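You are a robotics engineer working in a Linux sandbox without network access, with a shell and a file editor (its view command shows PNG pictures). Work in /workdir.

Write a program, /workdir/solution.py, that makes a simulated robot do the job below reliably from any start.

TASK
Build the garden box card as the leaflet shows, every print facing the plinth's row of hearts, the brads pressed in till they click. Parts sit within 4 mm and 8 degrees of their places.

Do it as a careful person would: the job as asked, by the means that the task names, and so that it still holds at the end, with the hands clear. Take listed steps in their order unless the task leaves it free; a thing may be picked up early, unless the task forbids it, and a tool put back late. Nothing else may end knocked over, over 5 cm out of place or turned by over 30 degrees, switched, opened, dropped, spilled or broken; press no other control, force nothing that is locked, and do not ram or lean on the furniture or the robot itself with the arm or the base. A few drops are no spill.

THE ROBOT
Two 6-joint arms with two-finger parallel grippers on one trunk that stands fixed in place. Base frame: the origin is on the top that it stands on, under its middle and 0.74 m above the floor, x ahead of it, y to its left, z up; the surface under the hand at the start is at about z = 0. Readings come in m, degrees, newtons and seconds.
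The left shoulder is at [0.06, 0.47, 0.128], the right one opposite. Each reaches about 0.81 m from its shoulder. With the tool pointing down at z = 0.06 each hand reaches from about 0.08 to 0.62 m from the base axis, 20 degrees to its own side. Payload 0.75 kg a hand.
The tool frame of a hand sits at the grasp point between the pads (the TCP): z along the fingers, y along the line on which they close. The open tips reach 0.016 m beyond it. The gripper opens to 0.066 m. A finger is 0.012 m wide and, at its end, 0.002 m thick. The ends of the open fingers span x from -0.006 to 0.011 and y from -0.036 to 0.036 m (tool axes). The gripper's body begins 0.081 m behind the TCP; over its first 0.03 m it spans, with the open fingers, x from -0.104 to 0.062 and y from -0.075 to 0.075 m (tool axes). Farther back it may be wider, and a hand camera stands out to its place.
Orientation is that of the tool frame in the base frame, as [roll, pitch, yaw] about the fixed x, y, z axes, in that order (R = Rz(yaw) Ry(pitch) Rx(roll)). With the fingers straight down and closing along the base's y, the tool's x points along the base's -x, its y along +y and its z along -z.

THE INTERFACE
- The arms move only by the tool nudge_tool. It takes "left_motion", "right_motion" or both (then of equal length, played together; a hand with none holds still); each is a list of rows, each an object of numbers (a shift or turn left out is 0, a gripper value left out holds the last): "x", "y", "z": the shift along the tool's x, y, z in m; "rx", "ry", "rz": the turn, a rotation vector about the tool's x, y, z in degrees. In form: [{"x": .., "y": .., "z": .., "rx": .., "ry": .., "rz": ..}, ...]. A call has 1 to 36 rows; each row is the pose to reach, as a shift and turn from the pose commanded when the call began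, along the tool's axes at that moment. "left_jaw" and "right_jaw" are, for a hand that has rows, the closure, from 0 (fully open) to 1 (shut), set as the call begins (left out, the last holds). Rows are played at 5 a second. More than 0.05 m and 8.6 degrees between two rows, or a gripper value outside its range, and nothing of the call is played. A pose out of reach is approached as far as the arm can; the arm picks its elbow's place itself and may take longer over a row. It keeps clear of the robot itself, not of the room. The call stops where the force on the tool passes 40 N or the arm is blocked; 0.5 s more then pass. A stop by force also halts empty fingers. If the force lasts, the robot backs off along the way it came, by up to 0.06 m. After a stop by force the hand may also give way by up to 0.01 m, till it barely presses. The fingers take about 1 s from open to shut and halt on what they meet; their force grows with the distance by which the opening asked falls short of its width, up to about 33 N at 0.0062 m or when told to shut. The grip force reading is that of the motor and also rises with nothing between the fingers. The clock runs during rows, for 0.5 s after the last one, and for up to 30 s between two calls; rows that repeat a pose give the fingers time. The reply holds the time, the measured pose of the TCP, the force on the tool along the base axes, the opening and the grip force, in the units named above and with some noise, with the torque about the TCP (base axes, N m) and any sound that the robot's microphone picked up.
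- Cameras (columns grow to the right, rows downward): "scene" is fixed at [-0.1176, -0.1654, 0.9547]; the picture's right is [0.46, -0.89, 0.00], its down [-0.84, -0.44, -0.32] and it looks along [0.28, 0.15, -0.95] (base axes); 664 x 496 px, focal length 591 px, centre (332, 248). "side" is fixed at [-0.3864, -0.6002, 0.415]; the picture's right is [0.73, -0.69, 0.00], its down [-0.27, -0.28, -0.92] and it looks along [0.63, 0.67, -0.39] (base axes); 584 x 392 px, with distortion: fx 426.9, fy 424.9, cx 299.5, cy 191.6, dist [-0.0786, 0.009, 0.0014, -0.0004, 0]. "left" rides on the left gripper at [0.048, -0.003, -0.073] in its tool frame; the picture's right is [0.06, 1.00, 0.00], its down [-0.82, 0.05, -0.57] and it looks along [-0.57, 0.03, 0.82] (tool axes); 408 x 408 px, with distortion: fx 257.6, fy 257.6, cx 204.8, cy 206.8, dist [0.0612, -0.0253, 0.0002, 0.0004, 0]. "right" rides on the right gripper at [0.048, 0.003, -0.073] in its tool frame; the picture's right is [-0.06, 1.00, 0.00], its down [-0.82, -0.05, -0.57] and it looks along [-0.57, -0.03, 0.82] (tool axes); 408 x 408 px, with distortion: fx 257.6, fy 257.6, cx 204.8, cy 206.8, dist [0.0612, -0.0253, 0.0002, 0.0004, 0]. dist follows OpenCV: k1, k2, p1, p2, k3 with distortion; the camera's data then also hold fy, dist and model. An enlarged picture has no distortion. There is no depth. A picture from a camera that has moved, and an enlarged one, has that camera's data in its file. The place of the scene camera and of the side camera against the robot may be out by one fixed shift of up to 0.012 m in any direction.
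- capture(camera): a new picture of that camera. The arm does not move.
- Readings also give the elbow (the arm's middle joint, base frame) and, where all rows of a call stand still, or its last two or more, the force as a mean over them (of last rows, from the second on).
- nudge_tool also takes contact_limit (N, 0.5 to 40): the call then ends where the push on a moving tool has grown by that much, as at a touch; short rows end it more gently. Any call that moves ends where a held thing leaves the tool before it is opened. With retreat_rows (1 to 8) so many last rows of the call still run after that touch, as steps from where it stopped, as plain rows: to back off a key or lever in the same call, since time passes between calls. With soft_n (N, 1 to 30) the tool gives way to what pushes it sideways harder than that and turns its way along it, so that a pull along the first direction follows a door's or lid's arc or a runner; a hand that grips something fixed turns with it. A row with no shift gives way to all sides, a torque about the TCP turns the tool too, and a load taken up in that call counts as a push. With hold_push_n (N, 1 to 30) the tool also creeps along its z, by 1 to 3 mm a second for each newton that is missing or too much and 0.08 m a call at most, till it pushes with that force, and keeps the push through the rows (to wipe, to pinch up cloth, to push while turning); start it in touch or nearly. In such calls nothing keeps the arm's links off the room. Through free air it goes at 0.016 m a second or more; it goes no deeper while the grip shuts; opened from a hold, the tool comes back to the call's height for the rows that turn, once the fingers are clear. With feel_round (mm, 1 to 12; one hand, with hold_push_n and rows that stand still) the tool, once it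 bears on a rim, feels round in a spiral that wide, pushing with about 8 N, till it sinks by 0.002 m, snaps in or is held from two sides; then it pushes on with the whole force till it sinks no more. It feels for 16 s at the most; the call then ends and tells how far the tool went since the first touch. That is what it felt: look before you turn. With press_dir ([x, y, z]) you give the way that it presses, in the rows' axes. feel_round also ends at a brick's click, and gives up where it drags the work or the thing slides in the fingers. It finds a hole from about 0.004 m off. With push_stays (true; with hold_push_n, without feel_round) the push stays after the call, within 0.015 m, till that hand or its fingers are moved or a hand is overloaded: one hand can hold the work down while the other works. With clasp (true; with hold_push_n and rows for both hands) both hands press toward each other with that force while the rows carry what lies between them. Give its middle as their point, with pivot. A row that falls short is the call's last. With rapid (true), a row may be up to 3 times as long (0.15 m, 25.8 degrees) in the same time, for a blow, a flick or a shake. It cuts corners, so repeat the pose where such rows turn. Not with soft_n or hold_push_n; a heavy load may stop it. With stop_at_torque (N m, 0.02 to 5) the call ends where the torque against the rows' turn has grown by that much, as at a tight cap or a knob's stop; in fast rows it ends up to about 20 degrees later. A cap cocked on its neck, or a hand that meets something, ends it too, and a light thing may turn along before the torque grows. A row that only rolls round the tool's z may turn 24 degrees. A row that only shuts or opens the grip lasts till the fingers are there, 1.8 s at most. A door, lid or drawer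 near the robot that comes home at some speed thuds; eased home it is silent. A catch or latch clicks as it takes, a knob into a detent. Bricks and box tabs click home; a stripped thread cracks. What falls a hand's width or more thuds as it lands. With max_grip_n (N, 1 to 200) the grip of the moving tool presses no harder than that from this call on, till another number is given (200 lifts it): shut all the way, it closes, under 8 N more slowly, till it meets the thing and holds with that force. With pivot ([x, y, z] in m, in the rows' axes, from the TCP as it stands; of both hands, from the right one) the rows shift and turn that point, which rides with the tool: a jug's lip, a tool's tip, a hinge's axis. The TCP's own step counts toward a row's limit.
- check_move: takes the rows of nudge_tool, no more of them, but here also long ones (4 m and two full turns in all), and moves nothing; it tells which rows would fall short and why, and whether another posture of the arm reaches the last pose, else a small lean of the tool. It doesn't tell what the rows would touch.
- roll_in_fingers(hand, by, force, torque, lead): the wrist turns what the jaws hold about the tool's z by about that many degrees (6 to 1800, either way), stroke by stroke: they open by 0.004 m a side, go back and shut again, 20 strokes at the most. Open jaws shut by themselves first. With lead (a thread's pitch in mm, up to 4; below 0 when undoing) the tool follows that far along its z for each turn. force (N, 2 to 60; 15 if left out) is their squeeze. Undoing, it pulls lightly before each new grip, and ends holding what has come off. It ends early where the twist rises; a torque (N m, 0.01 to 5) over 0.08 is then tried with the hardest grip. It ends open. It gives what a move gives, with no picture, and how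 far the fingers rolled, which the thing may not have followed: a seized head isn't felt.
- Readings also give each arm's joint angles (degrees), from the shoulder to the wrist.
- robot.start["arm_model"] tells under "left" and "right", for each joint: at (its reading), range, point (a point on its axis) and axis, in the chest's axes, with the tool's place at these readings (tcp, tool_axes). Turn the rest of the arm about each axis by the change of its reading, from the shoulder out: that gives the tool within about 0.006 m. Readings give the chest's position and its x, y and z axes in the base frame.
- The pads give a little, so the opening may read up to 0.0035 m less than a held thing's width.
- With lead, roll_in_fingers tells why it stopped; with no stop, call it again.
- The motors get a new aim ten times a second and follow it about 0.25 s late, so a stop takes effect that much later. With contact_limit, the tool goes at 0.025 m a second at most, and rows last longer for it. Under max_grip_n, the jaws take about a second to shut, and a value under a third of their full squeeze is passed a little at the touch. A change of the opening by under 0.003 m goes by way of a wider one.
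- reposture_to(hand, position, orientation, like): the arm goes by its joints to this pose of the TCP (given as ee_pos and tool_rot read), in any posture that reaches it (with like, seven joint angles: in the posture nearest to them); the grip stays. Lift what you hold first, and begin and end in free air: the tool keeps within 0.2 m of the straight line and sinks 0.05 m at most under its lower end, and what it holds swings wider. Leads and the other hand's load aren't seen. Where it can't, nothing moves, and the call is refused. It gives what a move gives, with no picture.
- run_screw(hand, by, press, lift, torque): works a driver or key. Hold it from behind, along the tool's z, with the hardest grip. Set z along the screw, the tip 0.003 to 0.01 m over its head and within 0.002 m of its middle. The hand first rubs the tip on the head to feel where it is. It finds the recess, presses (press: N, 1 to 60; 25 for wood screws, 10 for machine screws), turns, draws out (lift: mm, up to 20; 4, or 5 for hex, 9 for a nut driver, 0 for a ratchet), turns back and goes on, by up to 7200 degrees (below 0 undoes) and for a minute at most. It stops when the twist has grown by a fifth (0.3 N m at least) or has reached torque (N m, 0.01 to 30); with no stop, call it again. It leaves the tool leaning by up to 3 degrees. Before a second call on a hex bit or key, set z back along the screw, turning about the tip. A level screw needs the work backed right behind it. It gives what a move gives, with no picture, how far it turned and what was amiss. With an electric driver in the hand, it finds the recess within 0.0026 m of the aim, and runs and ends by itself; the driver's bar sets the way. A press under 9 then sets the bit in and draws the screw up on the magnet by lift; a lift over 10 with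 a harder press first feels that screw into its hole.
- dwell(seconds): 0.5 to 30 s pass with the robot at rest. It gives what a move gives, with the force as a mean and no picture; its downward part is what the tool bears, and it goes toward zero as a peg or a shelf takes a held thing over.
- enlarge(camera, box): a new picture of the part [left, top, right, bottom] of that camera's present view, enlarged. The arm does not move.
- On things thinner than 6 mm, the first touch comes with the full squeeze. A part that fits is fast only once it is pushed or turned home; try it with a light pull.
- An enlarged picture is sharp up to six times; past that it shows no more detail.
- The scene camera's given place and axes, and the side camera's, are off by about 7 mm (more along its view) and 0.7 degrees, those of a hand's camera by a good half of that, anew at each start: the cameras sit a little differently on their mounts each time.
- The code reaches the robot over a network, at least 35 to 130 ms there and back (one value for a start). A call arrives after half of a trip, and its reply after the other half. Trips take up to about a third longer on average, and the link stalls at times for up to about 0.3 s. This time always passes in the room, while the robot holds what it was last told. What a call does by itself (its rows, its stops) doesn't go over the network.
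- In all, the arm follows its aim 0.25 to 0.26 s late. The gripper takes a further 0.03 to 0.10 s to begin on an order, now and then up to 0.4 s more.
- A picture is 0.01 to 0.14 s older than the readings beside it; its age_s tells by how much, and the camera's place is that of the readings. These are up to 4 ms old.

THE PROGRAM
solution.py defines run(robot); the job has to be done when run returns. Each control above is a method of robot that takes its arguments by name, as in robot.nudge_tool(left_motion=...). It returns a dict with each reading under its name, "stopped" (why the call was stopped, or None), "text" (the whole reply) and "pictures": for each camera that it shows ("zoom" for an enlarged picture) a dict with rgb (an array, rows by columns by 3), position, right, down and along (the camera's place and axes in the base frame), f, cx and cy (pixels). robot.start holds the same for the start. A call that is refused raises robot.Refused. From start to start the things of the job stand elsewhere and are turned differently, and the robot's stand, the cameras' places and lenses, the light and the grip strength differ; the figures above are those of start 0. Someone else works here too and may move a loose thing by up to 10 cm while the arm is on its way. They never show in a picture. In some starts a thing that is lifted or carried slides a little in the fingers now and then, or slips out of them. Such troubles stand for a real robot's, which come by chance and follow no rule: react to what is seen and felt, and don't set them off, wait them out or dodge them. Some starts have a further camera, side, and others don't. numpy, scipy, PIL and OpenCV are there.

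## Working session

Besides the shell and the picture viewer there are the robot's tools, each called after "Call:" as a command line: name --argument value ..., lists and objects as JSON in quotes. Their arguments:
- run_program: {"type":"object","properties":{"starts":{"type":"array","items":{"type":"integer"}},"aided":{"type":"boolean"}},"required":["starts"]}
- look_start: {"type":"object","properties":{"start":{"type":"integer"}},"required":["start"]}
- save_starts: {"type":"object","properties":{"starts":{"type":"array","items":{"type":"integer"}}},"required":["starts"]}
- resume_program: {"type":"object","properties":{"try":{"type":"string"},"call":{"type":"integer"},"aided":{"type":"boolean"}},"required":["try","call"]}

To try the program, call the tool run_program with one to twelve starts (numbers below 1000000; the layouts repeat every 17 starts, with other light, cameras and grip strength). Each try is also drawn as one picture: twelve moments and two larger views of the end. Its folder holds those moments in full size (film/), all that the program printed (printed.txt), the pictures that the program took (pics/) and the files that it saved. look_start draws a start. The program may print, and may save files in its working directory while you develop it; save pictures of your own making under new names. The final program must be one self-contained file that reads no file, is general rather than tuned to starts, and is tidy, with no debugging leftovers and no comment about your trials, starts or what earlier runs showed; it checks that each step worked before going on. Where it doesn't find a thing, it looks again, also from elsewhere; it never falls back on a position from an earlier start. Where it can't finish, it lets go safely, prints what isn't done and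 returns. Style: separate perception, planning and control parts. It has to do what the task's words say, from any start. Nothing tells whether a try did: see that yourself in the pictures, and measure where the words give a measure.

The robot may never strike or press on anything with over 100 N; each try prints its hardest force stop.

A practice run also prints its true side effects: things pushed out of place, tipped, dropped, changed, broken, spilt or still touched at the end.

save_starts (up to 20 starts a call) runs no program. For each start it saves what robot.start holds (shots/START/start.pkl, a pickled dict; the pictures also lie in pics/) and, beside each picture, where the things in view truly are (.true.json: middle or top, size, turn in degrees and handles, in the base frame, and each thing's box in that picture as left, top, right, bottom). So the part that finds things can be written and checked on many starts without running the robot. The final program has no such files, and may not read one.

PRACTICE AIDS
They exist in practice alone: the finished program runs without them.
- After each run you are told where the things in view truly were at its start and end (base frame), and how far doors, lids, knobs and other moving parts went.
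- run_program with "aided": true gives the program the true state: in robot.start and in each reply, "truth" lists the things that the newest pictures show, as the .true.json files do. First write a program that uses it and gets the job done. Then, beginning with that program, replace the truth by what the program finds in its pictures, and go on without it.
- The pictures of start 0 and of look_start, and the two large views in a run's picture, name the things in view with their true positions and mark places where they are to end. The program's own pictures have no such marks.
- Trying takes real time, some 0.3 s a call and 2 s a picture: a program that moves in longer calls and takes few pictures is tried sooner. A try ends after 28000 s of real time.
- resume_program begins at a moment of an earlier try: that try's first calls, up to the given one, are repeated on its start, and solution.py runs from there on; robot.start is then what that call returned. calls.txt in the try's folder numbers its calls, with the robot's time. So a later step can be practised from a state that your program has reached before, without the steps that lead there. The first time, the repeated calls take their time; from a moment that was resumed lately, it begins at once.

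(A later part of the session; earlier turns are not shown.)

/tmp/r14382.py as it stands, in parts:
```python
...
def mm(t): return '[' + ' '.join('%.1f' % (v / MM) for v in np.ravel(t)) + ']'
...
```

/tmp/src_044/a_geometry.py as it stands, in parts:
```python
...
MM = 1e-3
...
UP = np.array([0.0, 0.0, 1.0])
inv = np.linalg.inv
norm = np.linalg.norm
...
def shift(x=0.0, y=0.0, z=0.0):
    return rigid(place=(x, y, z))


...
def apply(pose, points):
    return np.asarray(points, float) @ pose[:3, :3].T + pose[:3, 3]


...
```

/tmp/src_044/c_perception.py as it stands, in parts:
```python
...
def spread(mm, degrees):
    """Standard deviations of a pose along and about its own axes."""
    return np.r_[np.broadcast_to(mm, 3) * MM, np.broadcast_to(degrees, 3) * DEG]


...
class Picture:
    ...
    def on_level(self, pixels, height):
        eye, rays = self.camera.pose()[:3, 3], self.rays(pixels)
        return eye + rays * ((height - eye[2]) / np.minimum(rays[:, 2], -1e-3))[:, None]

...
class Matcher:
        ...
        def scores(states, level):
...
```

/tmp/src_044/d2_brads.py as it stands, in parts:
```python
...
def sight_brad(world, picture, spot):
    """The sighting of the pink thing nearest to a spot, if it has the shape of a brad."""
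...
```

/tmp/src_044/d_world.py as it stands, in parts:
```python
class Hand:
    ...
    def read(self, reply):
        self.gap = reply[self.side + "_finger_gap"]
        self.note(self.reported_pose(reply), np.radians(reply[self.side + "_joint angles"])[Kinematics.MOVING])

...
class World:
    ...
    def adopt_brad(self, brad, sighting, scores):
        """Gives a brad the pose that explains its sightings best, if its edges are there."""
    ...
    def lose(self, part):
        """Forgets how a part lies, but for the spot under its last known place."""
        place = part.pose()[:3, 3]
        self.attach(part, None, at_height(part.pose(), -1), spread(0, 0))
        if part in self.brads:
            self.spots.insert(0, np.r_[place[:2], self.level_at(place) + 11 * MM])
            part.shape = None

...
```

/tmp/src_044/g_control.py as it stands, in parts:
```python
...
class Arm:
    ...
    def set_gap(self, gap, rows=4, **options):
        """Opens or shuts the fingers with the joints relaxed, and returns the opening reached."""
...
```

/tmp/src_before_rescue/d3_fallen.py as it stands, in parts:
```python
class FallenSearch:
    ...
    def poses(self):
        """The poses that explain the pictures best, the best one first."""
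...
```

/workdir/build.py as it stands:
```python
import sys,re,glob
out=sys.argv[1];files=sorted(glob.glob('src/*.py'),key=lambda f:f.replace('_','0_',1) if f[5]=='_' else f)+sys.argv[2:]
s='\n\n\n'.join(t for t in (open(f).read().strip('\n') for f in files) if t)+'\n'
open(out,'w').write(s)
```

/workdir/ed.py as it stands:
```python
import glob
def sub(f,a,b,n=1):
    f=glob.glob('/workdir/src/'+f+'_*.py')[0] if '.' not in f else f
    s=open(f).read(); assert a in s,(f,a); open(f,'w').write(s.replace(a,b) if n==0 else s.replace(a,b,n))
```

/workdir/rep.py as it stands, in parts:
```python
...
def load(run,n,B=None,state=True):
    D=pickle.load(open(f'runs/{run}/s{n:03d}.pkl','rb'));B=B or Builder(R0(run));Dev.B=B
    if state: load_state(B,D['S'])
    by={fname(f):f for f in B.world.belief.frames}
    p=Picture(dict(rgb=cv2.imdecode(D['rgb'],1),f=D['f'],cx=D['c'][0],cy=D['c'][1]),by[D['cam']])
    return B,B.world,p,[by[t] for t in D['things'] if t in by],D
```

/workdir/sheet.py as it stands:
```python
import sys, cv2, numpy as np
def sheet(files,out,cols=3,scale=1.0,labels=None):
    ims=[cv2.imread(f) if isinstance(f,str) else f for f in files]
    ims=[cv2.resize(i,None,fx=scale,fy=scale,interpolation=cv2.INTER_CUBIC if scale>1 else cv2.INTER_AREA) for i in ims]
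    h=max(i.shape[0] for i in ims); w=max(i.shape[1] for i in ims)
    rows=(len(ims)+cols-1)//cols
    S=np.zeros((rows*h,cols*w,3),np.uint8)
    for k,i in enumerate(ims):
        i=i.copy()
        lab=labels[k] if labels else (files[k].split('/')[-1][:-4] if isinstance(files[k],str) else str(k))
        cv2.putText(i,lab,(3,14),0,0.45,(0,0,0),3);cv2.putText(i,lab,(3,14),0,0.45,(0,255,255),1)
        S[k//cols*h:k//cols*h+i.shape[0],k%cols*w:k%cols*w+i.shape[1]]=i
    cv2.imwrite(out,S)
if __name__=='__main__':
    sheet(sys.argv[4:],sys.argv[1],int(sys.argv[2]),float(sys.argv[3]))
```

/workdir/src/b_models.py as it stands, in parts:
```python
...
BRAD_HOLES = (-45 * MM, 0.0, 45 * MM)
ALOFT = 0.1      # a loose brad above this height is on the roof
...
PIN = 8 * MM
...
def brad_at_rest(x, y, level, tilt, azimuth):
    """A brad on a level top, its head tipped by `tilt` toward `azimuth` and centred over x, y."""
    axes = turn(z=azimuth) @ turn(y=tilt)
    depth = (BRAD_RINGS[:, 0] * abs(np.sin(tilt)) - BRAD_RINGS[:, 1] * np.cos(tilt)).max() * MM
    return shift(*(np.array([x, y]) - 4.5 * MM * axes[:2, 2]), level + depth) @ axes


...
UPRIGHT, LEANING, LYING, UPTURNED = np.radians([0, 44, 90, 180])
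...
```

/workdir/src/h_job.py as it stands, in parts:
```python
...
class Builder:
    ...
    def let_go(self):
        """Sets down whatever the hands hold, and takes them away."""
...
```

Call:
resume_program --try "034_start90" --call 636

```text
start 90: the program ran to its end; ended at 1217 s after 93 calls; force stops 0; side effects: none; picture: runs/045_start90/film.png
truly, at the start (base frame, m): slotted plinth middle [0.149, 0.048, 0.009], turned -74.0 degrees; sky panel middle [0.17, 0.265, 0.065], turned -90.0 degrees; tree cut-out middle [0.244, -0.263, 0.057], turned -89.0 degrees; cloud cut-out middle [0.245, -0.333, 0.058], turned -89.0 degrees; sun cut-out middle [0.243, -0.193, 0.062], turned -89.0 degrees; hill strip middle [0.129, 0.265, 0.038], turned -90.0 degrees; pink flower cut-out middle [0.191, -0.29, 0.041], turned -89.0 degrees; orange flower cut-out middle [0.191, -0.342, 0.044], turned -89.0 degrees; butterfly cut-out middle [0.19, -0.238, 0.047], turned -89.0 degrees; red flower cut-out middle [0.189, -0.186, 0.039], turned -89.0 degrees; meadow strip middle [0.087, 0.265, 0.028], turned -90.0 degrees; hello banner middle [0.045, 0.265, 0.022], turned -90.0 degrees; dotted side wall middle [0.213, 0.265, 0.071], turned -90.0 degrees; dotted side wall middle [0.255, 0.265, 0.071], turned -90.0 degrees; roof strip middle [0.104, -0.265, 0.03], turned -89.0 degrees; pink brad middle [0.298, -0.195, 0.009], turned -168.0 degrees
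truly, at the end (base frame, m): slotted plinth middle [0.18, 0.059, 0.009], turned -91.0 degrees; sky panel middle [0.235, 0.058, 0.063], turned -91.0 degrees; tree cut-out middle [0.212, 0.102, 0.055], turned -91.0 degrees; cloud cut-out middle [0.213, 0.059, 0.056], turned -91.0 degrees; sun cut-out middle [0.212, 0.014, 0.06], turned -91.0 degrees; hill strip middle [0.191, 0.059, 0.036], turned -91.0 degrees; pink flower cut-out middle [0.17, 0.11, 0.039], turned -91.0 degrees; orange flower cut-out middle [0.17, 0.076, 0.042], turned -91.0 degrees; butterfly cut-out middle [0.169, 0.043, 0.045], turned -91.0 degrees; red flower cut-out middle [0.168, 0.009, 0.037], turned -91.0 degrees; meadow strip middle [0.147, 0.06, 0.026], turned -91.0 degrees; hello banner middle [0.125, 0.061, 0.02], turned -91.0 degrees; dotted side wall middle [0.182, 0.133, 0.069], turned 179.0 degrees; dotted side wall middle [0.178, -0.014, 0.069], turned 179.0 degrees; roof strip middle [0.181, 0.06, 0.128], turned -92.0 degrees; pink brad middle [0.181, 0.06, 0.131], turned -53.0 degrees
end 729 1217 333
```

```bash
cd /workdir; cut -c1-190 runs/045_start90/log.txt | head -120
```

```text
 636 == low sim 0 real 0
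 639   sight right [183.2 -429.4 11.0] {0: (0, 0.964), 44: (80, 0.932), 90: (130, 0.887), 180: (0, 0.842)}
 641   sight right [183.2 -429.4 11.0] {0: (0, 0.965), 44: (260, 0.929), 180: (0, 0.867), 90: (240, 0.793)}
 641   see 1 right -> brad 3 OK bra88:0.97 rel [0.1 0.6 -1.5 0.2 0.0 0.1] own [0.2 0.6 -0.9 0.2 0.1 0.1] 0.5s
 641   bradplan right grip [ 0.57 -0.   -0.82] [ 0. -1.  0.] at [195.2 -429.4 7.1] axis [-0. -0.  1.] hole -45 spin 119 0.9s
 644   see 2 right -> brad 3 OK bra60:1.00 rel [1.9 1.3 -0.3 -0.3 -0.0 0.0] own [1.8 1.2 -0.1 -0.3 -0.0 -0.0] 0.3s
 646   see 3 right -> brad 3 OK bra60:1.00 rel [-0.0 0.2 -0.2 -0.2 0.2 -0.0] own [-0.0 0.1 -0.1 -0.1 0.2 -0.0] 0.4s
 646   settle right 0 [1.5 0.3 -1.1] -> [1.5 0.3 -1.1]
 647   settle right 0 [0.3 -0.3 0.2] -> [0.3 -0.3 0.2]
 649   gap right [0.0] [16.4] 33.0
 650   touch right err [2.7 1.2 1.9] F [0.4, -0.2, -3.8] gap 0.0164
 651 HELD True
 651   state plinth [181.7 58.9 17.8] -90.8 left [-2.   0.3  0.2  3.7  1.3  2.4] [-0.0 0.0 -0.0 -0.0 0.0 -0.0] right [ 0.7 -0.   0.  -0.7 -1.4 -5.9] [0.0 0.0 -0.1 0.0 -0.0 0.0]
 651 == finish sim 1066 real 48
 653   see 4 left -> plinth OK pli31:1.00 ban61:0.97 mea92:0.66 hil47:0.94 sky110:0.95 lef159:0.83 rig144:0.85 red112:0.82 but143:0.91 ora108:0.95 sun52:0.94 clo9:0.78 roo145:0.96 bra94:0.84
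 653   see 5 left -> left wall OK lef159:0.84 rel [0.0 -0.0 -0.0 -0.1 0.0 -0.0] own [0.0 -0.0 -0.0 -0.2 -0.0 -0.0] 0.1s
 653   see 6 left -> right wall OK rig144:0.85 rel [0.0 -0.0 0.0 -0.7 -0.0 0.0] own [0.0 -0.0 0.0 -0.7 -0.0 0.0] 0.1s
 653   see 7 left -> roof OK roo146:0.96 bra94:0.86 bra80:0.99 rel [-0.5 0.0 -0.0 0.0 0.0 -0.0] own [-0.5 0.0 -0.0 0.0 0.0 -0.0] 0.2s
 657   see 8 right -> roof OK roo57:0.82 rel [-0.1 0.8 0.5 0.1 0.0 -0.1] own [0.1 0.1 -0.0 0.0 -0.0 -0.0] 0.4s
 657   see 9 right -> brad 3 OK bra33:1.00 rel [-1.0 0.1 -0.8 -0.1 -1.3 -0.0] own [-1.0 0.1 -0.8 -0.1 -1.3 -0.0] 0.1s
 658   touch right err [3.3 -0.7 -0.3] F [0.0, -4.9, -0.7] gap 0.0164
 659   see 10 left -> roof OK roo71:0.92 bra17:0.94 bra48:0.75 rel [0.1 -0.0 -0.0 -0.0 -0.0 0.0] own [0.1 -0.0 0.0 -0.0 0.0 0.0] 0.5s
 659   see 11 left -> brad 3 FAIL  rel [0.0 -0.0 0.0 0.0 0.0 0.0] own [0.0 0.0 0.0 0.0 -0.0 -0.0] 0.0s
 659   see 12 left -> brad 3 FAIL  rel [0.0 -0.0 0.0 0.0 0.0 0.0] own [0.0 0.0 0.0 0.0 -0.0 -0.0] 0.0s
 659   see 13 left -> brad 3 FAIL  rel [0.0 -0.0 0.0 0.0 0.0 0.0] own [0.0 0.0 0.0 0.0 -0.0 -0.0] 0.0s
 661   see 14 left -> roof OK roo85:0.93 bra9:0.89 bra23:0.87 rel [0.2 -0.5 -0.1 -0.1 -0.0 0.0] own [-0.0 -0.0 0.0 -0.0 0.0 0.0] 0.4s
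 661   see 15 left -> brad 3 OK bra33:0.97 rel [-1.1 -0.2 2.6 0.1 1.8 0.0] own [-0.6 0.0 2.0 0.1 1.9 0.0] 0.1s
 667   settle right 6 [2.3 -0.8 4.4] -> [0.7 0.5 -1.0]
 668   touch right err [1.5 0.0 0.6] F [-0.4, 2.3, 2.1] gap 0.0164
 669   see 16 left -> roof OK roo60:0.97 rel [0.2 0.5 -0.0 -0.0 -0.0 -0.3] own [0.1 0.5 -0.0 -0.0 -0.0 -0.3] 0.4s
 669   see 17 left -> brad 3 FAIL bra12:1.00 rel [0.0 0.0 -0.0 0.0 -0.0 -0.0] own [0.0 -0.0 0.0 0.0 -0.0 0.0] 0.1s
 669   see 18 left -> brad 3 FAIL bra12:1.00 rel [0.0 0.0 -0.0 0.0 -0.0 -0.0] own [0.0 -0.0 0.0 0.0 -0.0 0.0] 0.1s
 669   see 19 left -> brad 3 FAIL bra15:1.00 rel [0.0 0.0 -0.0 0.0 -0.0 -0.0] own [0.0 -0.0 0.0 0.0 -0.0 0.0] 0.1s
 670   touch right err [1.4 0.1 2.6] F [0.0, 6.6, 1.3] gap 0.0164
 671   touch right err [1.4 0.6 4.1] F [-0.2, 2.9, 5.6] gap 0.0164
 672   touch right err [1.4 1.5 5.4] F [-0.9, 2.3, 6.6] gap 0.0164
 673   touch right err [1.4 3.1 7.4] F [0.0, 3.1, 10.3] gap 0.0164
 674   touch right err [1.6 3.6 10.3] F [-1.3, 3.9, 12.0] gap 0.0164
 675   touch right err [1.9 0.5 0.6] F [-1.1, -5.5, -0.8] gap 0.0164
 676   see 20 left -> plinth OK pli41:1.00 ban76:0.99 mea67:0.78 hil21:0.90 sky85:0.82 lef169:0.96 rig72:0.96 red104:0.81 but103:0.93 ora11:0.91 roo64:0.72 rel [0.1 0.1 -0.1 0.0 0.0 -0.0] ow
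 676   see 21 left -> left wall OK lef169:0.95 rel [-0.0 -0.0 -0.0 -0.1 -0.0 -0.0] own [-0.0 -0.0 0.0 -0.1 -0.0 -0.0] 0.1s
 676   see 22 left -> right wall OK rig72:0.96 rel [0.0 0.0 0.0 -0.7 0.0 0.0] own [0.0 -0.0 0.0 -0.7 0.0 0.0] 0.1s
 676   see 23 left -> roof OK roo64:0.72 rel [-0.5 -0.1 0.0 0.0 0.0 -0.1] own [-0.5 -0.1 0.0 -0.0 0.0 -0.1] 0.1s
 676   offset roof [-0.5 -2.2 -0.1 0.2 -0.1 -0.5]
 676   settle right 0 [-0.5 -0.0 -0.0] -> [-0.5 -0.0 -0.0]
 677   gap right [25.0] [25.4] 0.0
 678   touch right err [0.5 0.1 -1.3] F [0.5, 1.4, -1.2] gap 0.0254
 680   see 24 left -> plinth OK pli42:1.00 ban76:0.97 mea67:0.81 hil24:0.92 sky86:0.80 lef170:0.94 rig100:0.92 red104:0.80 but103:0.87 ora11:0.91 roo131:0.87 bra81:0.95 bra78:0.95 rel [0.0 0
 680   see 25 left -> left wall OK lef169:0.93 rel [-0.0 -0.0 -0.0 -0.0 -0.0 -0.0] own [-0.0 -0.0 0.0 -0.0 -0.0 -0.0] 0.1s
 680   see 26 left -> right wall OK rig100:0.93 rel [0.0 0.0 0.0 -1.1 0.0 0.0] own [0.0 -0.0 0.0 -1.1 0.0 0.0] 0.1s
 680   see 27 left -> roof OK roo129:0.88 bra81:0.96 bra78:0.95 rel [-0.4 -0.0 0.0 0.0 -0.0 -0.0] own [-0.4 0.0 -0.0 0.0 -0.0 -0.0] 0.2s
 683   see 28 left -> plinth OK pli36:0.64 sky101:0.88 lef65:0.97 rig57:0.95 sun168:0.85 tre101:0.89 clo165:0.90 roo141:0.89 bra94:1.00 bra78:1.00 rel [-1.1 0.1 -0.7 -0.0 0.1 0.1] own [-0.7 
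 684   sight left [184.0 105.1 139.7] {44: (70, 0.947), 0: (0, 0.936), 180: (0, 0.893), 90: (60, 0.891)}
 686   see 29 left -> plinth OK pli11:1.00 ban25:1.00 mea91:0.84 hil9:0.56 sky77:0.88 lef33:0.76 rig106:0.84 red116:0.87 but143:0.93 pin112:0.88 ora121:0.95 roo137:0.81 bra45:0.87 bra74:1.00
 687   sight left [184.0 105.1 139.7] {44: (160, 0.943), 0: (0, 0.935), 90: (150, 0.897), 180: (0, 0.892)}
 687   see 30 left -> brad 3 OK bra77:0.75 rel [0.0 0.2 0.5 -2.3 -1.9 3.3] own [-0.0 0.2 0.5 -2.3 -1.9 3.3] 0.4s
 687   bradplan left grip [ 0.34 -0.   -0.94] [ 0. -1.  0.] at [182.5 103.9 135.3] axis [-0.46  0.49  0.74] hole -45 spin 59 0.1s
 690   see 31 left -> brad 3 FAIL bra60:0.47 rel [0.0 -0.0 0.0 0.0 0.0 -0.0] own [-0.0 0.0 -0.0 -0.0 0.0 -0.0] 0.3s
 690   see 32 left -> brad 3 FAIL bra60:0.48 rel [0.0 -0.0 0.0 0.0 0.0 -0.0] own [-0.0 0.0 -0.0 -0.0 0.0 -0.0] 0.1s
 690   see 33 left -> brad 3 FAIL bra60:0.53 rel [0.0 -0.0 0.0 0.0 0.0 -0.0] own [-0.0 0.0 -0.0 -0.0 0.0 -0.0] 0.1s
 690 LOST brad 3
 692   see 34 left -> plinth OK pli34:0.82 sky101:0.88 lef61:0.97 rig66:0.92 sun171:0.84 tre103:0.92 clo165:0.89 roo145:0.93 bra94:1.00 bra79:1.00 rel [-0.6 -0.1 -0.5 -0.1 0.1 0.2] own [-0.3
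 693   sight left [182.5 103.9 139.6] {44: (70, 0.945), 0: (0, 0.938), 180: (0, 0.892), 90: (60, 0.888)}
 695   see 35 left -> plinth OK pli10:0.90 ban22:0.91 mea89:0.84 hil11:0.64 sky79:0.90 lef32:0.81 rig107:0.86 red116:0.84 but143:0.95 pin112:0.84 ora121:0.88 roo139:0.81 bra51:0.88 bra78:1.0
 696   sight left [182.5 103.9 139.6] {44: (160, 0.942), 0: (0, 0.94), 90: (160, 0.893), 180: (0, 0.889)}
 696   see 36 left -> brad 3 OK bra86:0.95 rel [0.4 1.1 -1.9 2.2 0.3 0.0] own [0.4 0.9 -1.9 2.2 0.3 0.0] 0.2s
 696   bradplan left grip [ 0. -0. -1.] [ 0. -1.  0.] at [184.1 104.5 129.6] axis [-0.04  0.    1.  ] hole -45 spin 80 0.1s
 699   see 37 left -> brad 3 OK bra86:0.98 rel [-1.0 -0.3 0.3 0.4 0.6 -0.7] own [-0.9 -0.3 0.1 0.4 0.6 -0.7] 0.4s
 701   see 38 left -> brad 3 OK bra86:0.97 rel [0.0 0.1 0.1 -0.4 0.3 1.8] own [-0.0 0.0 0.0 -0.3 0.3 1.8] 0.3s
 701   settle left 0 [-0.8 -0.0 -1.1] -> [-0.8 -0.0 -1.1]
 703   settle left 1 [-0.2 -0.3 -1.6] -> [-0.4 0.3 -0.2]
 705   gap left [0.0] [16.0] 32.9
 706   touch left err [0.1 1.1 -3.1] F [-0.2, -0.9, -1.7] gap 0.016
 709   see 39 right -> plinth OK hil10:0.80 sky76:0.89 lef115:0.70 rig25:0.32 but35:0.89 pin65:0.54 ora41:0.54 sun29:0.86 tre90:0.66 clo78:0.90 roo134:0.82 bra94:0.93 bra94:0.86 rel [0.4 0.5
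 709   see 40 right -> left wall FAIL lef114:0.68 rel [0.0 0.0 -0.0 0.0 -0.0 0.0] own [0.0 0.0 -0.0 0.0 -0.0 -0.0] 0.1s
 709   see 41 right -> right wall FAIL rig22:0.55 rel [0.0 0.0 0.0 0.0 0.0 -0.0] own [0.0 0.0 0.0 -0.0 -0.0 -0.0] 0.1s
 709   see 42 right -> roof OK roo133:0.82 bra94:0.91 bra94:0.86 rel [-0.3 -0.0 0.0 0.0 0.0 0.0] own [-0.3 0.0 0.0 0.0 0.0 0.0] 0.2s
 712   see 43 left -> roof OK roo83:0.72 bra43:0.95 bra86:0.95 rel [0.4 0.0 0.2 -0.0 -0.1 -0.1] own [0.0 0.0 -0.0 -0.0 -0.0 -0.0] 0.4s
 712   see 44 left -> brad 3 OK bra35:1.00 rel [0.1 -0.3 -0.1 0.1 0.6 0.0] own [0.1 -0.3 -0.0 0.1 0.6 -0.0] 0.1s
 713   touch left err [-0.5 -0.1 -1.3] F [0.4, -1.7, 1.4] gap 0.016
 714   see 45 right -> roof OK roo69:0.90 bra67:0.67 rel [0.0 -0.0 -0.0 0.0 -0.0 0.0] own [0.0 -0.0 -0.0 -0.0 -0.0 0.0] 0.4s
 714   see 46 right -> brad 3 OK bra37:0.97 rel [0.0 0.3 1.0 -0.1 1.6 0.0] own [0.2 0.1 0.7 -0.1 1.6 0.0] 0.1s
 715   settle left 1 [-0.6 0.2 1.6] -> [0.3 0.3 -0.1]
 716   touch left err [-0.7 -0.7 -0.0] F [0.9, -0.1, 2.0] gap 0.016
 717   see 47 right -> roof OK roo53:0.89 bra65:0.69 rel [0.6 -0.3 0.0 -0.0 0.0 0.1] own [0.6 -0.3 0.0 -0.0 0.0 0.1] 0.3s
 717   see 48 right -> brad 3 OK bra31:0.65 rel [0.5 -0.0 -0.9 0.0 -2.3 0.0] own [0.5 -0.0 -0.9 0.0 -2.3 0.0] 0.1s
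 717   see 49 right -> brad 3 FAIL bra30:0.67 rel [0.0 0.0 0.0 0.0 -0.0 0.0] own [0.0 -0.0 0.0 0.0 -0.0 -0.0] 0.1s
 717   see 50 right -> brad 3 OK bra21:0.81 rel [0.9 0.0 -0.3 -0.0 -12.1 -0.0] own [0.9 0.0 -0.3 -0.0 -12.1 -0.0] 0.1s
 718 SOUND heard: snap
 718   touch left err [0.5 -0.3 0.9] F [-0.1, -2.9, 2.1] gap 0.016
 719   see 51 right -> plinth OK hil10:0.60 sky74:0.76 lef104:0.72 rig25:0.44 but29:0.86 pin61:0.36 ora38:0.61 sun27:0.89 tre92:0.65 clo79:0.77 roo103:0.80 bra94:0.88 bra94:0.94 bra12:0.83 r
 719   see 52 right -> left wall OK lef103:0.71 rel [-0.0 -0.0 0.0 -0.7 0.0 -0.0] own [-0.0 0.0 0.0 -0.7 0.0 -0.0] 0.1s
 719   see 53 right -> right wall FAIL rig13:0.54 rel [0.0 0.0 -0.0 -0.0 0.0 0.0] own [0.0 -0.0 0.0 0.0 0.0 0.0] 0.1s
 719   see 54 right -> roof OK roo103:0.78 bra94:0.88 bra94:0.95 bra2:1.00 rel [-0.6 -0.0 0.0 0.0 0.0 0.0] own [-0.6 0.0 -0.0 0.0 -0.0 0.0] 0.2s
 719   offset roof [-0.6 1.2 -0.2 0.3 -0.1 -0.1]
 719   settle left 0 [-0.6 0.0 -0.0] -> [-0.6 0.0 -0.0]
 720   gap left [25.0] [25.0] 0.2
 721   touch left err [0.3 0.8 -1.0] F [0.0, -0.2, -2.4] gap 0.025
 723   see 55 right -> plinth OK hil10:0.80 sky74:0.82 lef111:0.73 rig25:0.24 but28:0.82 pin59:0.44 ora37:0.51 sun26:0.85 tre91:0.65 clo77:0.84 roo123:0.75 bra94:0.89 bra94:0.90 bra90:0.83 r
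 723   see 56 right -> left wall OK lef112:0.73 rel [-0.0 -0.0 0.0 -0.6 0.0 -0.0] own [-0.0 0.0 0.0 -0.6 0.0 -0.0] 0.1s
 723   see 57 right -> right wall FAIL rig18:0.44 rel [-0.0 0.0 -0.0 -0.0 -0.0 0.0] own [0.0 0.0 0.0 -0.0 0.0 -0.0] 0.1s
 723   see 58 right -> roof OK roo122:0.75 bra94:0.91 bra94:0.90 bra88:0.85 rel [-0.5 0.0 0.0 0.0 0.0 0.0] own [-0.5 0.0 0.0 0.0 0.0 0.0] 0.2s
 723   offset roof [-0.5 1.1 -0.2 0.3 -0.1 -0.4]
 723   roof [-0.5 1.5 -0.3 -0.5 0.6 -0.1] tabs [1.0 0.3 -2.8 -0.1]
 723   state plinth [182.0 59.3 17.7] -90.8 left [-2.   0.3  0.2  3.7  1.3  2.4] [-0.1 -0.2 -0.0 0.0 0.0 -0.1] right [ 0.7  0.   0.  -0.7 -1.4 -5.9] [-0.0 0.2 -0.1 0.1 0.1 0.1]
 723 == check sim 1191 real 299
 726   see 59 left -> plinth OK pli51:1.00 ban88:0.99 mea104:0.83 hil57:0.88 sky86:0.99 lef183:0.86 rig115:0.86 red115:0.83 but153:0.90 pin20:0.95 ora129:0.95 sun56:0.75 tre2:1.00 clo69:0.86
 726   see 60 left -> left wall OK lef183:0.86 rel [-0.0 -0.0 -0.0 -0.0 0.0 -0.0] own [-0.0 -0.0 -0.0 -0.0 0.0 -0.0] 0.1s
 726   see 61 left -> right wall OK rig116:0.96 rel [0.2 -0.2 0.2 -0.6 0.2 0.0] own [0.2 -0.2 0.2 -0.6 0.2 0.0] 0.1s
 726   see 62 left -> roof OK roo135:0.94 bra94:0.80 bra94:0.89 bra86:0.88 rel [0.0 0.1 -0.1 0.0 -0.0 -0.0] own [0.0 0.1 -0.0 0.0 -0.0 -0.0] 0.2s
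 729   see 63 right -> plinth OK pli52:1.00 ban90:0.66 mea110:0.69 hil29:0.72 sky75:0.97 lef102:0.77 rig181:0.79 red20:0.90 but152:0.84 pin118:0.68 ora120:0.69 tre70:0.74 clo53:0.92 roo130:0
 729   see 64 right -> left wall OK lef102:0.78 rel [-0.1 0.0 0.0 0.4 0.0 -0.0] own [-0.0 0.0 -0.0 0.4 0.0 -0.0] 0.1s
 729   see 65 right -> right wall OK rig180:0.79 rel [-0.0 -0.0 -0.1 -0.0 0.0 -0.0] own [-0.0 -0.0 -0.0 -0.0 0.0 -0.0] 0.1s
 729   see 66 right -> roof OK roo131:0.94 bra94:0.87 bra94:0.95 bra94:0.76 rel [-0.3 0.0 0.0 0.1 -0.0 0.0] own [-0.3 0.0 0.0 0.1 -0.0 0.0] 0.2s
 729   offset banner [-0.4 0.3 0.0 0.2 -0.2 0.0]
 729   offset meadow [-0.2 0.0 0.6 -1.0 -0.1 0.3]
 729   offset hill [-0.3 -1.0 -0.1 -0.7 -0.1 -0.0]
 729   offset sky [-0.5 -1.3 0.3 -0.2 -0.3 0.1]
 729   offset left wall [-0.8 -0.8 -0.1 0.4 0.3 0.0]
 729   offset right wall [0.1 -0.6 -0.1 -0.0 0.2 -0.0]
```

```bash
cd /workdir; cat src/d2_brads.py; sed -n '/def brad_at_rest/,/^$/p' src/b_models.py; sed -n 231,240p src/b_models.py; grep -n "def sight_brad" -B2 -A22 dev.py | head -60; grep -n "sight" dev.py
```

```text
def pink_blobs(world, picture):
    """The patches that have the colour of a brad's head and are no seated brad, as convex masks with their middles."""
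    reddish, bluish = (picture.log[..., k] - picture.log[..., 1] for k in (0, 2))
    pink = ((reddish + bluish > 0.3) & (bluish > -0.08)).astype(np.uint8)
    for brad in world.load(world.roof):
        head = apply(brad.pose(), BradSighting.HEAD_POINTS * 1.15 - 0.7 * MM * UP)
        if apply(inv(picture.camera.pose()), head)[:, 2].min() > 0.02:
            pink[filled(picture.project(head), pink.shape)] = 0
    labels = cv2.connectedComponents(cv2.morphologyEx(pink, cv2.MORPH_OPEN, np.ones((3, 3), np.uint8)))[1]
    blobs = []
    for label in np.flatnonzero(np.bincount(labels.ravel()) > 25)[1:]:
        patch = labels == label
        if 0.2 < np.median(reddish[patch]) < 0.74 and 0.05 < np.median(bluish[patch]) < 0.33:
            mask = filled(np.argwhere(patch)[:, ::-1], patch.shape)
            blobs.append((mask, np.argwhere(mask).mean(0)[::-1]))
    return blobs


def filled(pixels, size):
    hull = cv2.convexHull(np.round(pixels * 8).astype(np.int32))
    return cv2.fillConvexPoly(np.zeros(size, np.uint8), hull, 1, shift=3) > 0


def brad_spots(world, picture):
    """The places in a picture where something of a brad's colour and size lies loose, the likeliest first."""
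    eye, spots = picture.camera.pose()[:3, 3], []
    screens = [(thing, thing.pose()) for thing in (world.leaflet, *world.cards.values())]
    taken = [brad.pose()[:3, 3] for brad in world.brads if brad.parent]
    for mask, middle in pink_blobs(world, picture):
        high, low = (world.level_at(picture.on_level(middle, top + 9 * MM)[0])
                     for top in (world.roof.pose()[2, 3], BOARD_TOP))
        place = picture.on_level(middle, (high if high > ALOFT else low) + 11 * MM)[0]
        size = 2 * np.sqrt(mask.sum() / np.pi) * norm(place - eye) / picture.focal
        known = any(Edges.behind(thing, pose, eye, place[None], False)[0] for thing, pose in screens) \
            or any(norm(np.cross(unit(place - eye), other - eye)) < 15 * MM for other in taken)
        if 11 * MM < size < 34 * MM and -0.1 < place[0] < 0.5 and abs(place[1]) < 0.47 and not known:
            spots.append((abs(size - 19 * MM), place))
    return [place for _, place in sorted(spots, key=lambda spot: spot[0])]


class BradSighting:
    """A brad in one close picture, with how well each way of resting explains its colours."""

    ATTITUDES = [(UPRIGHT, 0), (UPTURNED, 0)] + [(tilt, azimuth * DEG) for tilt in (LEANING, LYING)
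                                                 for azimuth in range(0, 360, 10)]
    PIN_POINTS, HEAD_POINTS = (np.array([(radius * np.cos(angle), radius * np.sin(angle), z) for radius, z in rings
                                         for angle in np.arange(32) * np.pi / 16]) * MM
                               for rings in (BRAD_RINGS[1:4], BRAD_RINGS[4:7]))

    def __init__(self, picture, mask, middle, level):
        self.picture, self.pink, self.middle, self.level = picture, mask, middle, level
        self.brass = picture.log[..., 0] - picture.log[..., 2]
        self.poses = [self.placed(*attitude) for attitude in self.ATTITUDES]
        self.scores = np.array([self.score(pose) for pose in self.poses])

    def placed(self, tilt, azimuth):
        """The brad at rest in this attitude, with the middle of its head's outline on that of the patch."""
        height, aim = apply(brad_at_rest(0, 0, self.level, tilt, azimuth), 4.5 * MM * UP)[2], self.middle
        for _ in range(2):
            pose = brad_at_rest(*self.picture.on_level(aim, height)[0, :2], self.level, tilt, azimuth)
            pixels = self.picture.project(apply(pose, self.HEAD_POINTS))
            moments = cv2.moments(cv2.convexHull(pixels.astype(np.float32)))
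            aim = aim + self.middle - np.array([moments["m10"], moments["m01"]]) / moments["m00"]
        return pose

    def score(self, pose):
        head, pin = (filled(self.picture.project(apply(pose, points * 0.975)), self.pink.shape)
                     for points in (self.HEAD_POINTS, self.PIN_POINTS))
        overlap = (head & self.pink).sum() / max((head | self.pink).sum(), 1)
        if apply(inv(pose), self.picture.camera.pose()[:3, 3])[2] > 0:
            pin &= ~head
        if pin.sum() < 0.01 * head.sum():
            return overlap
        around = (cv2.dilate(pin.astype(np.uint8), np.ones((11, 11), np.uint8)) > 0) & ~pin
        yellower = np.median(self.brass[pin]) - np.median(self.brass[around])
        return overlap + pin.sum() / head.sum() * np.clip(yellower / 0.2 - 1, -1, 1)


def sight_brad(world, picture, spot):
    """The sighting of the pink thing nearest to a spot, if it has the shape of a brad."""
    blobs = [(norm(picture.on_level(middle, spot[2])[0] - spot), mask, middle)
             for mask, middle in pink_blobs(world, picture) if mask.sum() > 600]
    if blobs:
        distance, mask, middle = min(blobs, key=lambda blob: blob[0])
        sighting = BradSighting(picture, mask, middle, world.level_at(picture.on_level(middle, spot[2])[0]))
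        if distance < 0.03 and sighting.scores.max() > 0.8:
            return sighting
    return None
def brad_at_rest(x, y, level, tilt, azimuth):
    """A brad on a level top, its head tipped by `tilt` toward `azimuth` and centred over x, y."""
    axes = turn(z=azimuth) @ turn(y=tilt)
    depth = (BRAD_RINGS[:, 0] * abs(np.sin(tilt)) - BRAD_RINGS[:, 1] * np.cos(tilt)).max() * MM
    return shift(*(np.array([x, y]) - 4.5 * MM * axes[:2, 2]), level + depth) @ axes

def brad_at_rest(x, y, level, tilt, azimuth):
    """A brad on a level top, its head tipped by `tilt` toward `azimuth` and centred over x, y."""
    axes = turn(z=azimuth) @ turn(y=tilt)
    depth = (BRAD_RINGS[:, 0] * abs(np.sin(tilt)) - BRAD_RINGS[:, 1] * np.cos(tilt)).max() * MM
    return shift(*(np.array([x, y]) - 4.5 * MM * axes[:2, 2]), level + depth) @ axes


# A brad rests balanced on its pin, leaning on pin and rim, on the side of its head, or pin up.
UPRIGHT, LEANING, LYING, UPTURNED = np.radians([0, 44, 90, 180])

92-BradPlan.__init__ = bp
93-_sb = sight_brad
94:def sight_brad(world, picture, spot):
95-    S = _sb(world, picture, spot); best = {}
96-    if S:
97-        for k in np.argsort(-S.scores): best.setdefault(round(S.ATTITUDES[k][0] / DEG), (round(S.ATTITUDES[k][1] / DEG), round(float(S.scores[k]), 3)))
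98-    say('  sight', picture.camera.name, mm(spot), best); cv2.imwrite('b%03d.png' % Dev.calls, picture.rgb[..., ::-1]); return S
99-_ns = World.note_spots
100-def note_spots(s, spots):
101-    _ns(s, spots); say('  spots', *map(mm, spots), 'all', len(s.spots))
102-World.note_spots = note_spots
103-_lf = Builder.look_for
104-def look_for(s, thing):
105-    say('LOST', thing.name); _lf(s, thing)
106-Builder.look_for = look_for
107-def gs(grip): return mm(apply(grip, (.003, 0, TIP))) + ' z' + str(grip[:3, 2].round(2)) + ' y' + str(grip[:3, 1].round(1))
108-_cp = card_plan
109-def card_plan(planner, card):
110-    t = time.time(); s = _cp(planner, card); say('  plan', card.name, planner.hand.side, gs(s.grip), 'early', s.early, '%.1fs' % (time.time() - t)); return s
111-_fp = fallen_pinch
112-def fallen_pinch(planners, card, missed):
113-    say('  fallen', card.name, mm(card.pose()[:3, 3]), 'up', card.pose()[:3, 1].round(2), 'normal', card.pose()[:3, 2].round(2), [(t['centre'], t['yaw'], t.get('tilt')) for t in Dev.truth if card.name.split()[0] in t['name']], mm(apply(card.pose(), card.shape.corners().mean(0))))
114-    t = time.time(); side, p = _fp(planners, card, missed); say('  pinch', side, gs(p.grip), mm(p.width), bool(p.plan), '%.1fs' % (time.time() - t)); return side, p
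115-_ho = HandOver.__init__
116-def ho(s, *a):
93:_sb = sight_brad
94:def sight_brad(world, picture, spot):
98:    say('  sight', picture.camera.name, mm(spot), best); cv2.imwrite('b%03d.png' % Dev.calls, picture.rgb[..., ::-1]); return S
```

```bash
cd /workdir; PYTHONPATH=. python3 - <<'E'
from ed import sub
sub('b','PIN = 8 * MM\n','PIN = 8 * MM\nSUNK = 6.5 * MM      # how far the pin drops into a hole of the roof by itself\n')
sub('d2','''        height, aim = apply(brad_at_rest(0, 0, self.level, tilt, azimuth), 4.5 * MM * UP)[2], self.middle
        for _ in range(2):
            pose = brad_at_rest(*self.picture.on_level(aim, height)[0, :2], self.level, tilt, azimuth)
''','''        level = self.level - SUNK * (tilt == UPRIGHT and self.level > ALOFT)
        height, aim = apply(brad_at_rest(0, 0, level, tilt, azimuth), 4.5 * MM * UP)[2], self.middle
        for _ in range(2):
            pose = brad_at_rest(*self.picture.on_level(aim, height)[0, :2], level, tilt, azimuth)
''')
sub('d','''        if sighting.level > ALOFT and pose[2, 2] > 0.99:        # upright on the roof, it stands loose in a hole
            holes = [self.roof.pose() @ shift(x, 0, 3 * MM) for x in BRAD_HOLES]
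            pose, sigma = min(holes, key=lambda hole: norm((hole - pose)[:3, 3])), spread((0.7, 0.7, 2), (4, 4, 0))
''','''        for in_hole in (self.roof.pose() @ shift(x, 0, PIN - SUNK) for x in BRAD_HOLES if sighting.level > ALOFT):
            if norm((in_hole - sighting.poses[0])[:3, 3]) < 3 * MM and scores[0] > scores.max() - 0.03:
                pose, sigma = in_hole, spread((0.9, 0.9, 1.2), (4, 4, 0))
''')
E
cat rep.py; sed -n 1,75p dev.py
```

```text
import sys,os,pickle
os.system('python3 build.py /tmp/r%d.py dev.py'%os.getpid());exec(compile(open('/tmp/r%d.py'%os.getpid()).read(),'/tmp/r%d.py'%os.getpid(),'exec'))
from sheet import sheet
Dev.quiet=True;Dev.out=sys.stdout
class R0:
    Refused=Exception
    def __init__(s,run): s.start=pickle.load(open(f'runs/{run}/start.pkl','rb'))
def load(run,n,B=None,state=True):
    D=pickle.load(open(f'runs/{run}/s{n:03d}.pkl','rb'));B=B or Builder(R0(run));Dev.B=B
    if state: load_state(B,D['S'])
    by={fname(f):f for f in B.world.belief.frames}
    p=Picture(dict(rgb=cv2.imdecode(D['rgb'],1),f=D['f'],cx=D['c'][0],cy=D['c'][1]),by[D['cam']])
    return B,B.world,p,[by[t] for t in D['things'] if t in by],D
import pickle, time, traceback, os, copy
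def fname(f): return getattr(f, 'name', None) or 'joints ' + str(f.rows.start)
def dump_state(B):
    W = B.world
    return dict(frames=[(fname(f), fname(f.parent) if getattr(f, 'parent', None) else None, f.value.copy()) for f in W.belief.frames],
                cov=W.belief.covariance.copy(), hands={s: (h.joints.reading.copy(), h.gap) for s, h in W.hands.items()},
                arms={s: (a.aim, a.slack.state.copy(), a.slack.covariance.copy()) for s, a in B.arms.items()},
                plans={c.name: p._asdict() for c, p in B.plans.items() if isinstance(p, tuple)},
                brads=[b.shape is not None for b in W.brads], spots=list(W.spots))
def load_state(B, S):
    W = B.world; by = {fname(f): f for f in W.belief.frames}; n = len(W.belief.covariance); idx = []; src = []
    for k, (name, parent, value) in enumerate(S['frames']):
        if name not in by: continue
        f = by[name]; f.value = value.copy(); idx += list(range(f.rows.start, f.rows.stop)); src += list(range(6 * k, 6 * k + 6))
        if hasattr(f, 'parent'): f.parent = by[parent] if parent else None
    W.belief.covariance[np.ix_(idx, idx)] = S['cov'][np.ix_(src, src)]
    for s, h in W.hands.items(): h.joints.reading, h.gap = S['hands'][s]
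    for s, a in B.arms.items(): a.aim, a.slack.state, a.slack.covariance = S['arms'][s]
    for name, d in S['plans'].items():
        if 'early' in d: B.plans[by[name]] = CardPlan(**d)
    for b, has in zip(W.brads, S.get('brads') or []): b.shape = brad_shape() if has else None
    W.spots = list(S.get('spots', []))
    W.update_slots()
def overlay(M, pic, things, hands, scale=1.5, gamma=.75):
    e = Edges(pic, things, *M.surroundings(pic, hands)); im = cv2.resize(((pic.rgb[..., ::-1] / 255.) ** gamma * 255).astype(np.uint8), None, fx=scale, fy=scale, interpolation=cv2.INTER_CUBIC)
    if len(e.pixels) == 0: return im
    pl, st = pic.edges_across(e.pixels, e.normals, e.dark, 7); hit = ((abs(pl) < 1.3) & (st > .4)).any(1)
    for p, h in zip(e.pixels, hit): cv2.circle(im, tuple(np.round(((p + .5) * scale - .5) * 8).astype(int).tolist()), 6, (0, 255, 0) if h else (0, 0, 255), -1, cv2.LINE_AA, 3)
    return im
def tw(t): return '[' + ' '.join('%.1f' % v for v in np.asarray(t) / np.repeat((MM, DEG), 3)) + ']'
def mm(t): return '[' + ' '.join('%.1f' % (v / MM) for v in np.ravel(t)) + ']'
class Dev: B = None; calls = 0; t = 0.; last = None; truth = {}; out = None; n = 0; quiet = False; step = ''
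def say(*a):
    if Dev.out is None: Dev.out = open('log.txt', 'w')
    print('%4d' % Dev.calls, *a, file=Dev.out, flush=True)
class Proxy:
    def __init__(s, r, start=None): s.r = r; s.start = start or r.start; s.Refused = r.Refused
    def __getattr__(s, k):
        def call(**kw):
            rep = getattr(s.r, k)(**kw); Dev.calls += 1; Dev.t = rep.get('time_s', Dev.t)
            if 'left_force' in rep: Dev.last = rep
            if rep.get('truth'): Dev.truth = rep['truth']
            if rep.get('stopped'): say('STOPPED', rep['stopped'])
            for l in rep['text'].split('\n'):
                if 'out of reach' in l or 'short' in l: say('SHORT', l[:250])
            for l in rep['text'].split('\n'):
                if any(w in l for w in ('sound', 'heard', 'click', 'thud')): say('SOUND', l[:200])
            if Dev.calls < 12: say(k, rep['text'][:600].replace('\n', ' | ')) if k == 'enlarge' and Dev.n == 0 else None
            return rep
        return call
_confirm = World.confirm; _match = Matcher.match; _search = World.search
def match(s, *a):
    Dev.res = _match(s, *a); return Dev.res
Matcher.match = match
def confirm(s, picture, things, needed=0.6, least=20, hidden=True):
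    S = dump_state(Dev.B); f = things[0]; c0 = picture.camera.pose(); p0 = f.pose(); v0 = f.value.copy(); t = time.time()
    r = _confirm(s, picture, things, needed, least, hidden); Dev.n += 1
    rel = pose_twist(inv(inv(c0) @ p0) @ inv(picture.camera.pose()) @ f.pose())
    say('  see', Dev.n, picture.camera.name, '->', f.name, 'OK' if r else 'FAIL', ' '.join('%s%d:%.2f' % (t_.name[:3], n, sh) for t_, (n, sh) in zip(things, Dev.res) if n), 'rel', tw(rel), 'own', tw(pose_twist(inv(v0) @ f.value)), '%.1fs' % (time.time() - t))
    if not Dev.quiet:
        cv2.imwrite('o%03d.jpg' % Dev.n, overlay(s.matcher, picture, things, s.hands.values() if hidden else []), [cv2.IMWRITE_JPEG_QUALITY, 88])
        pickle.dump(dict(S=S, rgb=cv2.imencode('.png', picture.rgb)[1], f=picture.focal, c=picture.centre + .5, cam=picture.camera.name, things=[t_.name for t_ in things]), open('s%03d.pkl' % Dev.n, 'wb'))
    return r
World.confirm = confirm
_settle = Arm.settle
def settle(s, goal, tolerance, points=((0, 0, TIP),), axes=np.eye(3), tries=8):
    c = Dev.calls; e0 = s.misfit(goal, points, axes); _settle(s, goal, tolerance, points, axes, tries)
    say('  settle', s.side, Dev.calls - c, mm(e0), '->', mm(s.misfit(goal, points, axes)))
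Arm.settle = settle
_move = Arm.move
def move(s, poses, step=0.01, **o):
    _move(s, poses, step, **o)
    if o.get('touching'): say('  touch', s.side, 'err', mm(s.misfit(poses[-1], ((0, 0, TIP),), np.eye(3))), 'F', Dev.last[s.side + '_force'], 'gap', Dev.last[s.side + '_finger_gap'])
Arm.move = move
_gap = Arm.set_gap
```

```bash
cd /workdir; cat > /tmp/t.py <<'E'
exec(open('rep.py').read())
for run,n in (('045_start90',30),('045_start90',36),('043_start90',30),('043_start90',8),('043_start90',15)):
    B,W,p,th,D=load(run,n);b=W.brads[2];spot=b.pose()[:3,3].copy();spot[2]=W.roof.pose()[2,3]+.011;b.shape=None
    S=sight_brad(W,p,spot)
    print(run,n,'hole dist',mm([norm((W.roof.pose()@shift(x,0,PIN-SUNK)-S.poses[0])[:3,3]) for x in BRAD_HOLES]))
    print(W.adopt_brad(b,S,S.scores),mm(apply(inv(W.roof.pose()),b.pose()[:3,3])),b.pose()[:3,2].round(2))
E
python3 /tmp/t.py; rm -f b[0-9][0-9][0-9].png
```

```text
   0   sight left [182.9 103.7 139.6] {0: (0, 0.953), 44: (160, 0.943), 90: (150, 0.897), 180: (0, 0.892)}
045_start90 30 hole dist [0.7 44.6 89.6]
   0   see 1 left -> brad 3 OK bra86:0.97 rel [0.5 1.1 -0.4 2.6 0.5 0.0] own [0.4 1.0 -0.4 2.6 0.5 0.0] 0.4s
True [-44.5 1.1 1.1] [-0.05 -0.01  1.  ]
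   0   sight left [183.3 104.9 139.6] {0: (0, 0.952), 44: (160, 0.942), 90: (160, 0.893), 180: (0, 0.889)}
045_start90 36 hole dist [0.7 44.7 89.7]
   0   see 2 left -> brad 3 OK bra86:0.95 rel [0.5 1.1 -0.5 2.4 0.2 0.0] own [0.4 1.0 -0.5 2.4 0.3 0.0] 0.4s
True [-44.5 1.1 1.0] [-0.04 -0.    1.  ]
   0   sight left [182.1 104.5 139.6] {0: (0, 0.953), 44: (160, 0.941), 90: (150, 0.893), 180: (0, 0.89)}
043_start90 30 hole dist [0.6 44.7 89.7]
   0   see 3 left -> brad 3 OK bra86:0.94 rel [0.4 1.1 -0.5 2.5 0.3 0.0] own [0.4 1.0 -0.5 2.5 0.3 0.0] 0.4s
True [-44.6 1.1 1.0] [-0.05 -0.    1.  ]
   0   sight left [185.3 85.7 139.6] {44: (40, 1.011), 90: (200, 0.913), 0: (0, 0.841), 180: (0, 0.763)}
043_start90 8 hole dist [20.0 28.4 72.5]
   0   see 4 left -> brad 3 OK bra104:0.89 rel [1.0 -0.6 -0.5 0.2 0.9 -1.7] own [0.9 -0.6 -0.5 0.2 0.9 -1.7] 0.4s
True [-26.2 4.3 5.3] [0.54 0.45 0.71]
   0   sight left [181.1 94.1 139.6] {44: (160, 0.972), 0: (0, 0.957), 90: (150, 0.924), 180: (0, 0.888)}
043_start90 15 hole dist [11.1 33.9 78.9]
   0   see 5 left -> brad 3 OK bra60:0.93 rel [0.2 -0.3 -0.9 -2.6 -0.6 0.0] own [0.2 -0.3 -0.9 -2.6 -0.6 0.0] 0.4s
True [-34.5 -0.1 5.6] [-0.66  0.19  0.73]
```

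```bash
cd /workdir; grep -n "def resting_place" -A16 src/f*.py; PYTHONPATH=. python3 - <<'E'
from ed import sub
sub('d','''        """Gives a brad the pose that explains its sightings best, if its edges are there."""
        pose = sighting.poses[scores.argmax()]
''','''        """Gives a brad the pose that explains its sightings best, if its edges are there.

        On the roof it can be upright, which is the first of the poses, only where it stands loose in a hole.
        """
        aloft = int(sighting.level > ALOFT)
        pose = sighting.poses[aloft + scores[aloft:].argmax()]
''')
sub('d','for x in BRAD_HOLES if sighting.level > ALOFT):','for x in BRAD_HOLES if aloft):')
sub('h','''                part.parent = None
            with suppress(Exception):
                arm.set_gap(min''','''                self.world.lose(part)
            with suppress(Exception):
                arm.set_gap(min''')
sub('h','''    def steps(self):
''','''    def attempt(self, step):
        """Does a step; if it fails, frees the hands and begins it once more."""
        try:
            step()
        except Trouble:
            self.let_go()
            step()

    def steps(self):
''')
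sub('h','''        try:
            step()
        except Exception as trouble:''','''        try:
            builder.attempt(step)
        except Exception as trouble:''')
E
sed -n '/def look_for/,/def back_off/p;/def build_card/,/def roof_sits/p' src/h_job.py | head -90; sed -n '/def survey/,/def /p' src/h_job.py; grep -n "^class .*Trouble\|^class Trouble" src/*.py
```

```text
src/f4_rescue.py:121:def resting_place(planner):
src/f4_rescue.py-122-    """A tool pose at which the held part just touches the table, as far from other things as can be."""
src/f4_rescue.py-123-    obstacles, options = Obstacles(planner.world, planner.hand, alone=True), []
src/f4_rescue.py-124-    for (x, y, _), yaw in itertools.product(block(np.arange(0.06, 0.34, 0.03), np.arange(-0.18, 0.2, 0.03), [0]),
src/f4_rescue.py-125-                                            np.arange(4) * 90 * DEG):
src/f4_rescue.py-126-        tool = shift(x, y) @ tool_axes(yaw)
src/f4_rescue.py-127-        tool = raised(tool, 1 * MM - apply(tool, obstacles.points)[:, 2].min())
src/f4_rescue.py-128-        options += [(obstacles.clearance(angles) - planner.strain(angles) * MM, tool)
src/f4_rescue.py-129-                    for angles in planner.postures([raised(tool, 0.012)])]
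src/f4_rescue.py-130-    return max(options, key=lambda option: option[0])[1]
    def look_for(self, thing):
        world, hand = self.world, self.world.holder(thing)
        if hand and hand.empty:
            self.back_off(self.arms[hand.side], True)
        elif hand:
            world.allow_move(thing, 4)
        elif thing in world.boards:
            self.lookout.find(thing, 24, World.MOVED * 1.4)
        elif thing.parent:
            self.look_for(thing.parent)
        else:
            world.lose(thing)

    def back_off(self, arm, slipped):
    def build_card(self, card):
        for _ in range(8):
            hand = self.world.holder(card)
            if not hand:
                self.take_card(card) if card.parent else self.pick_up(card)
            elif self.plans[card]:
                self.seat_card(self.arms[hand.side], card)
            else:
                self.hand_over(self.arms[hand.side], card)
            if self.is_home(card, PLINTH_SEATS[card.name]):
                return
        raise Trouble("the " + card.name + " does not sit right")

    # ---- the roof

    def roof_heights(self):
        """How high the roof's two ends are above their places."""
        return apply(inv(self.world.plinth.pose() @ ROOF_ON_WALLS) @ self.world.roof.pose(), ROOF_SLOTS)[:, 2]

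    def roof_sits(self):
    def survey(self):
        world = self.world
        self.find(world.plinth, 180, spread((20, 20, 0), 0))
        for thing in (*world.racks.values(), world.easel):
            self.find(thing, 8, spread((15, 15, 0), 0))
        world.note_spots(brad_spots(world, next(self.bench_pictures())))


class Watch:
    """The free hand's view of a part that the other hand brings to the plinth."""

    def __init__(self, lookout, arm, part, goals, *view):
src/a_geometry.py:30:class Trouble(Exception):
src/a_geometry.py:34:class Unreachable(Trouble):
src/g_control.py:30:class Interrupted(Trouble):
src/h_job.py:6:class Lost(Trouble):
```

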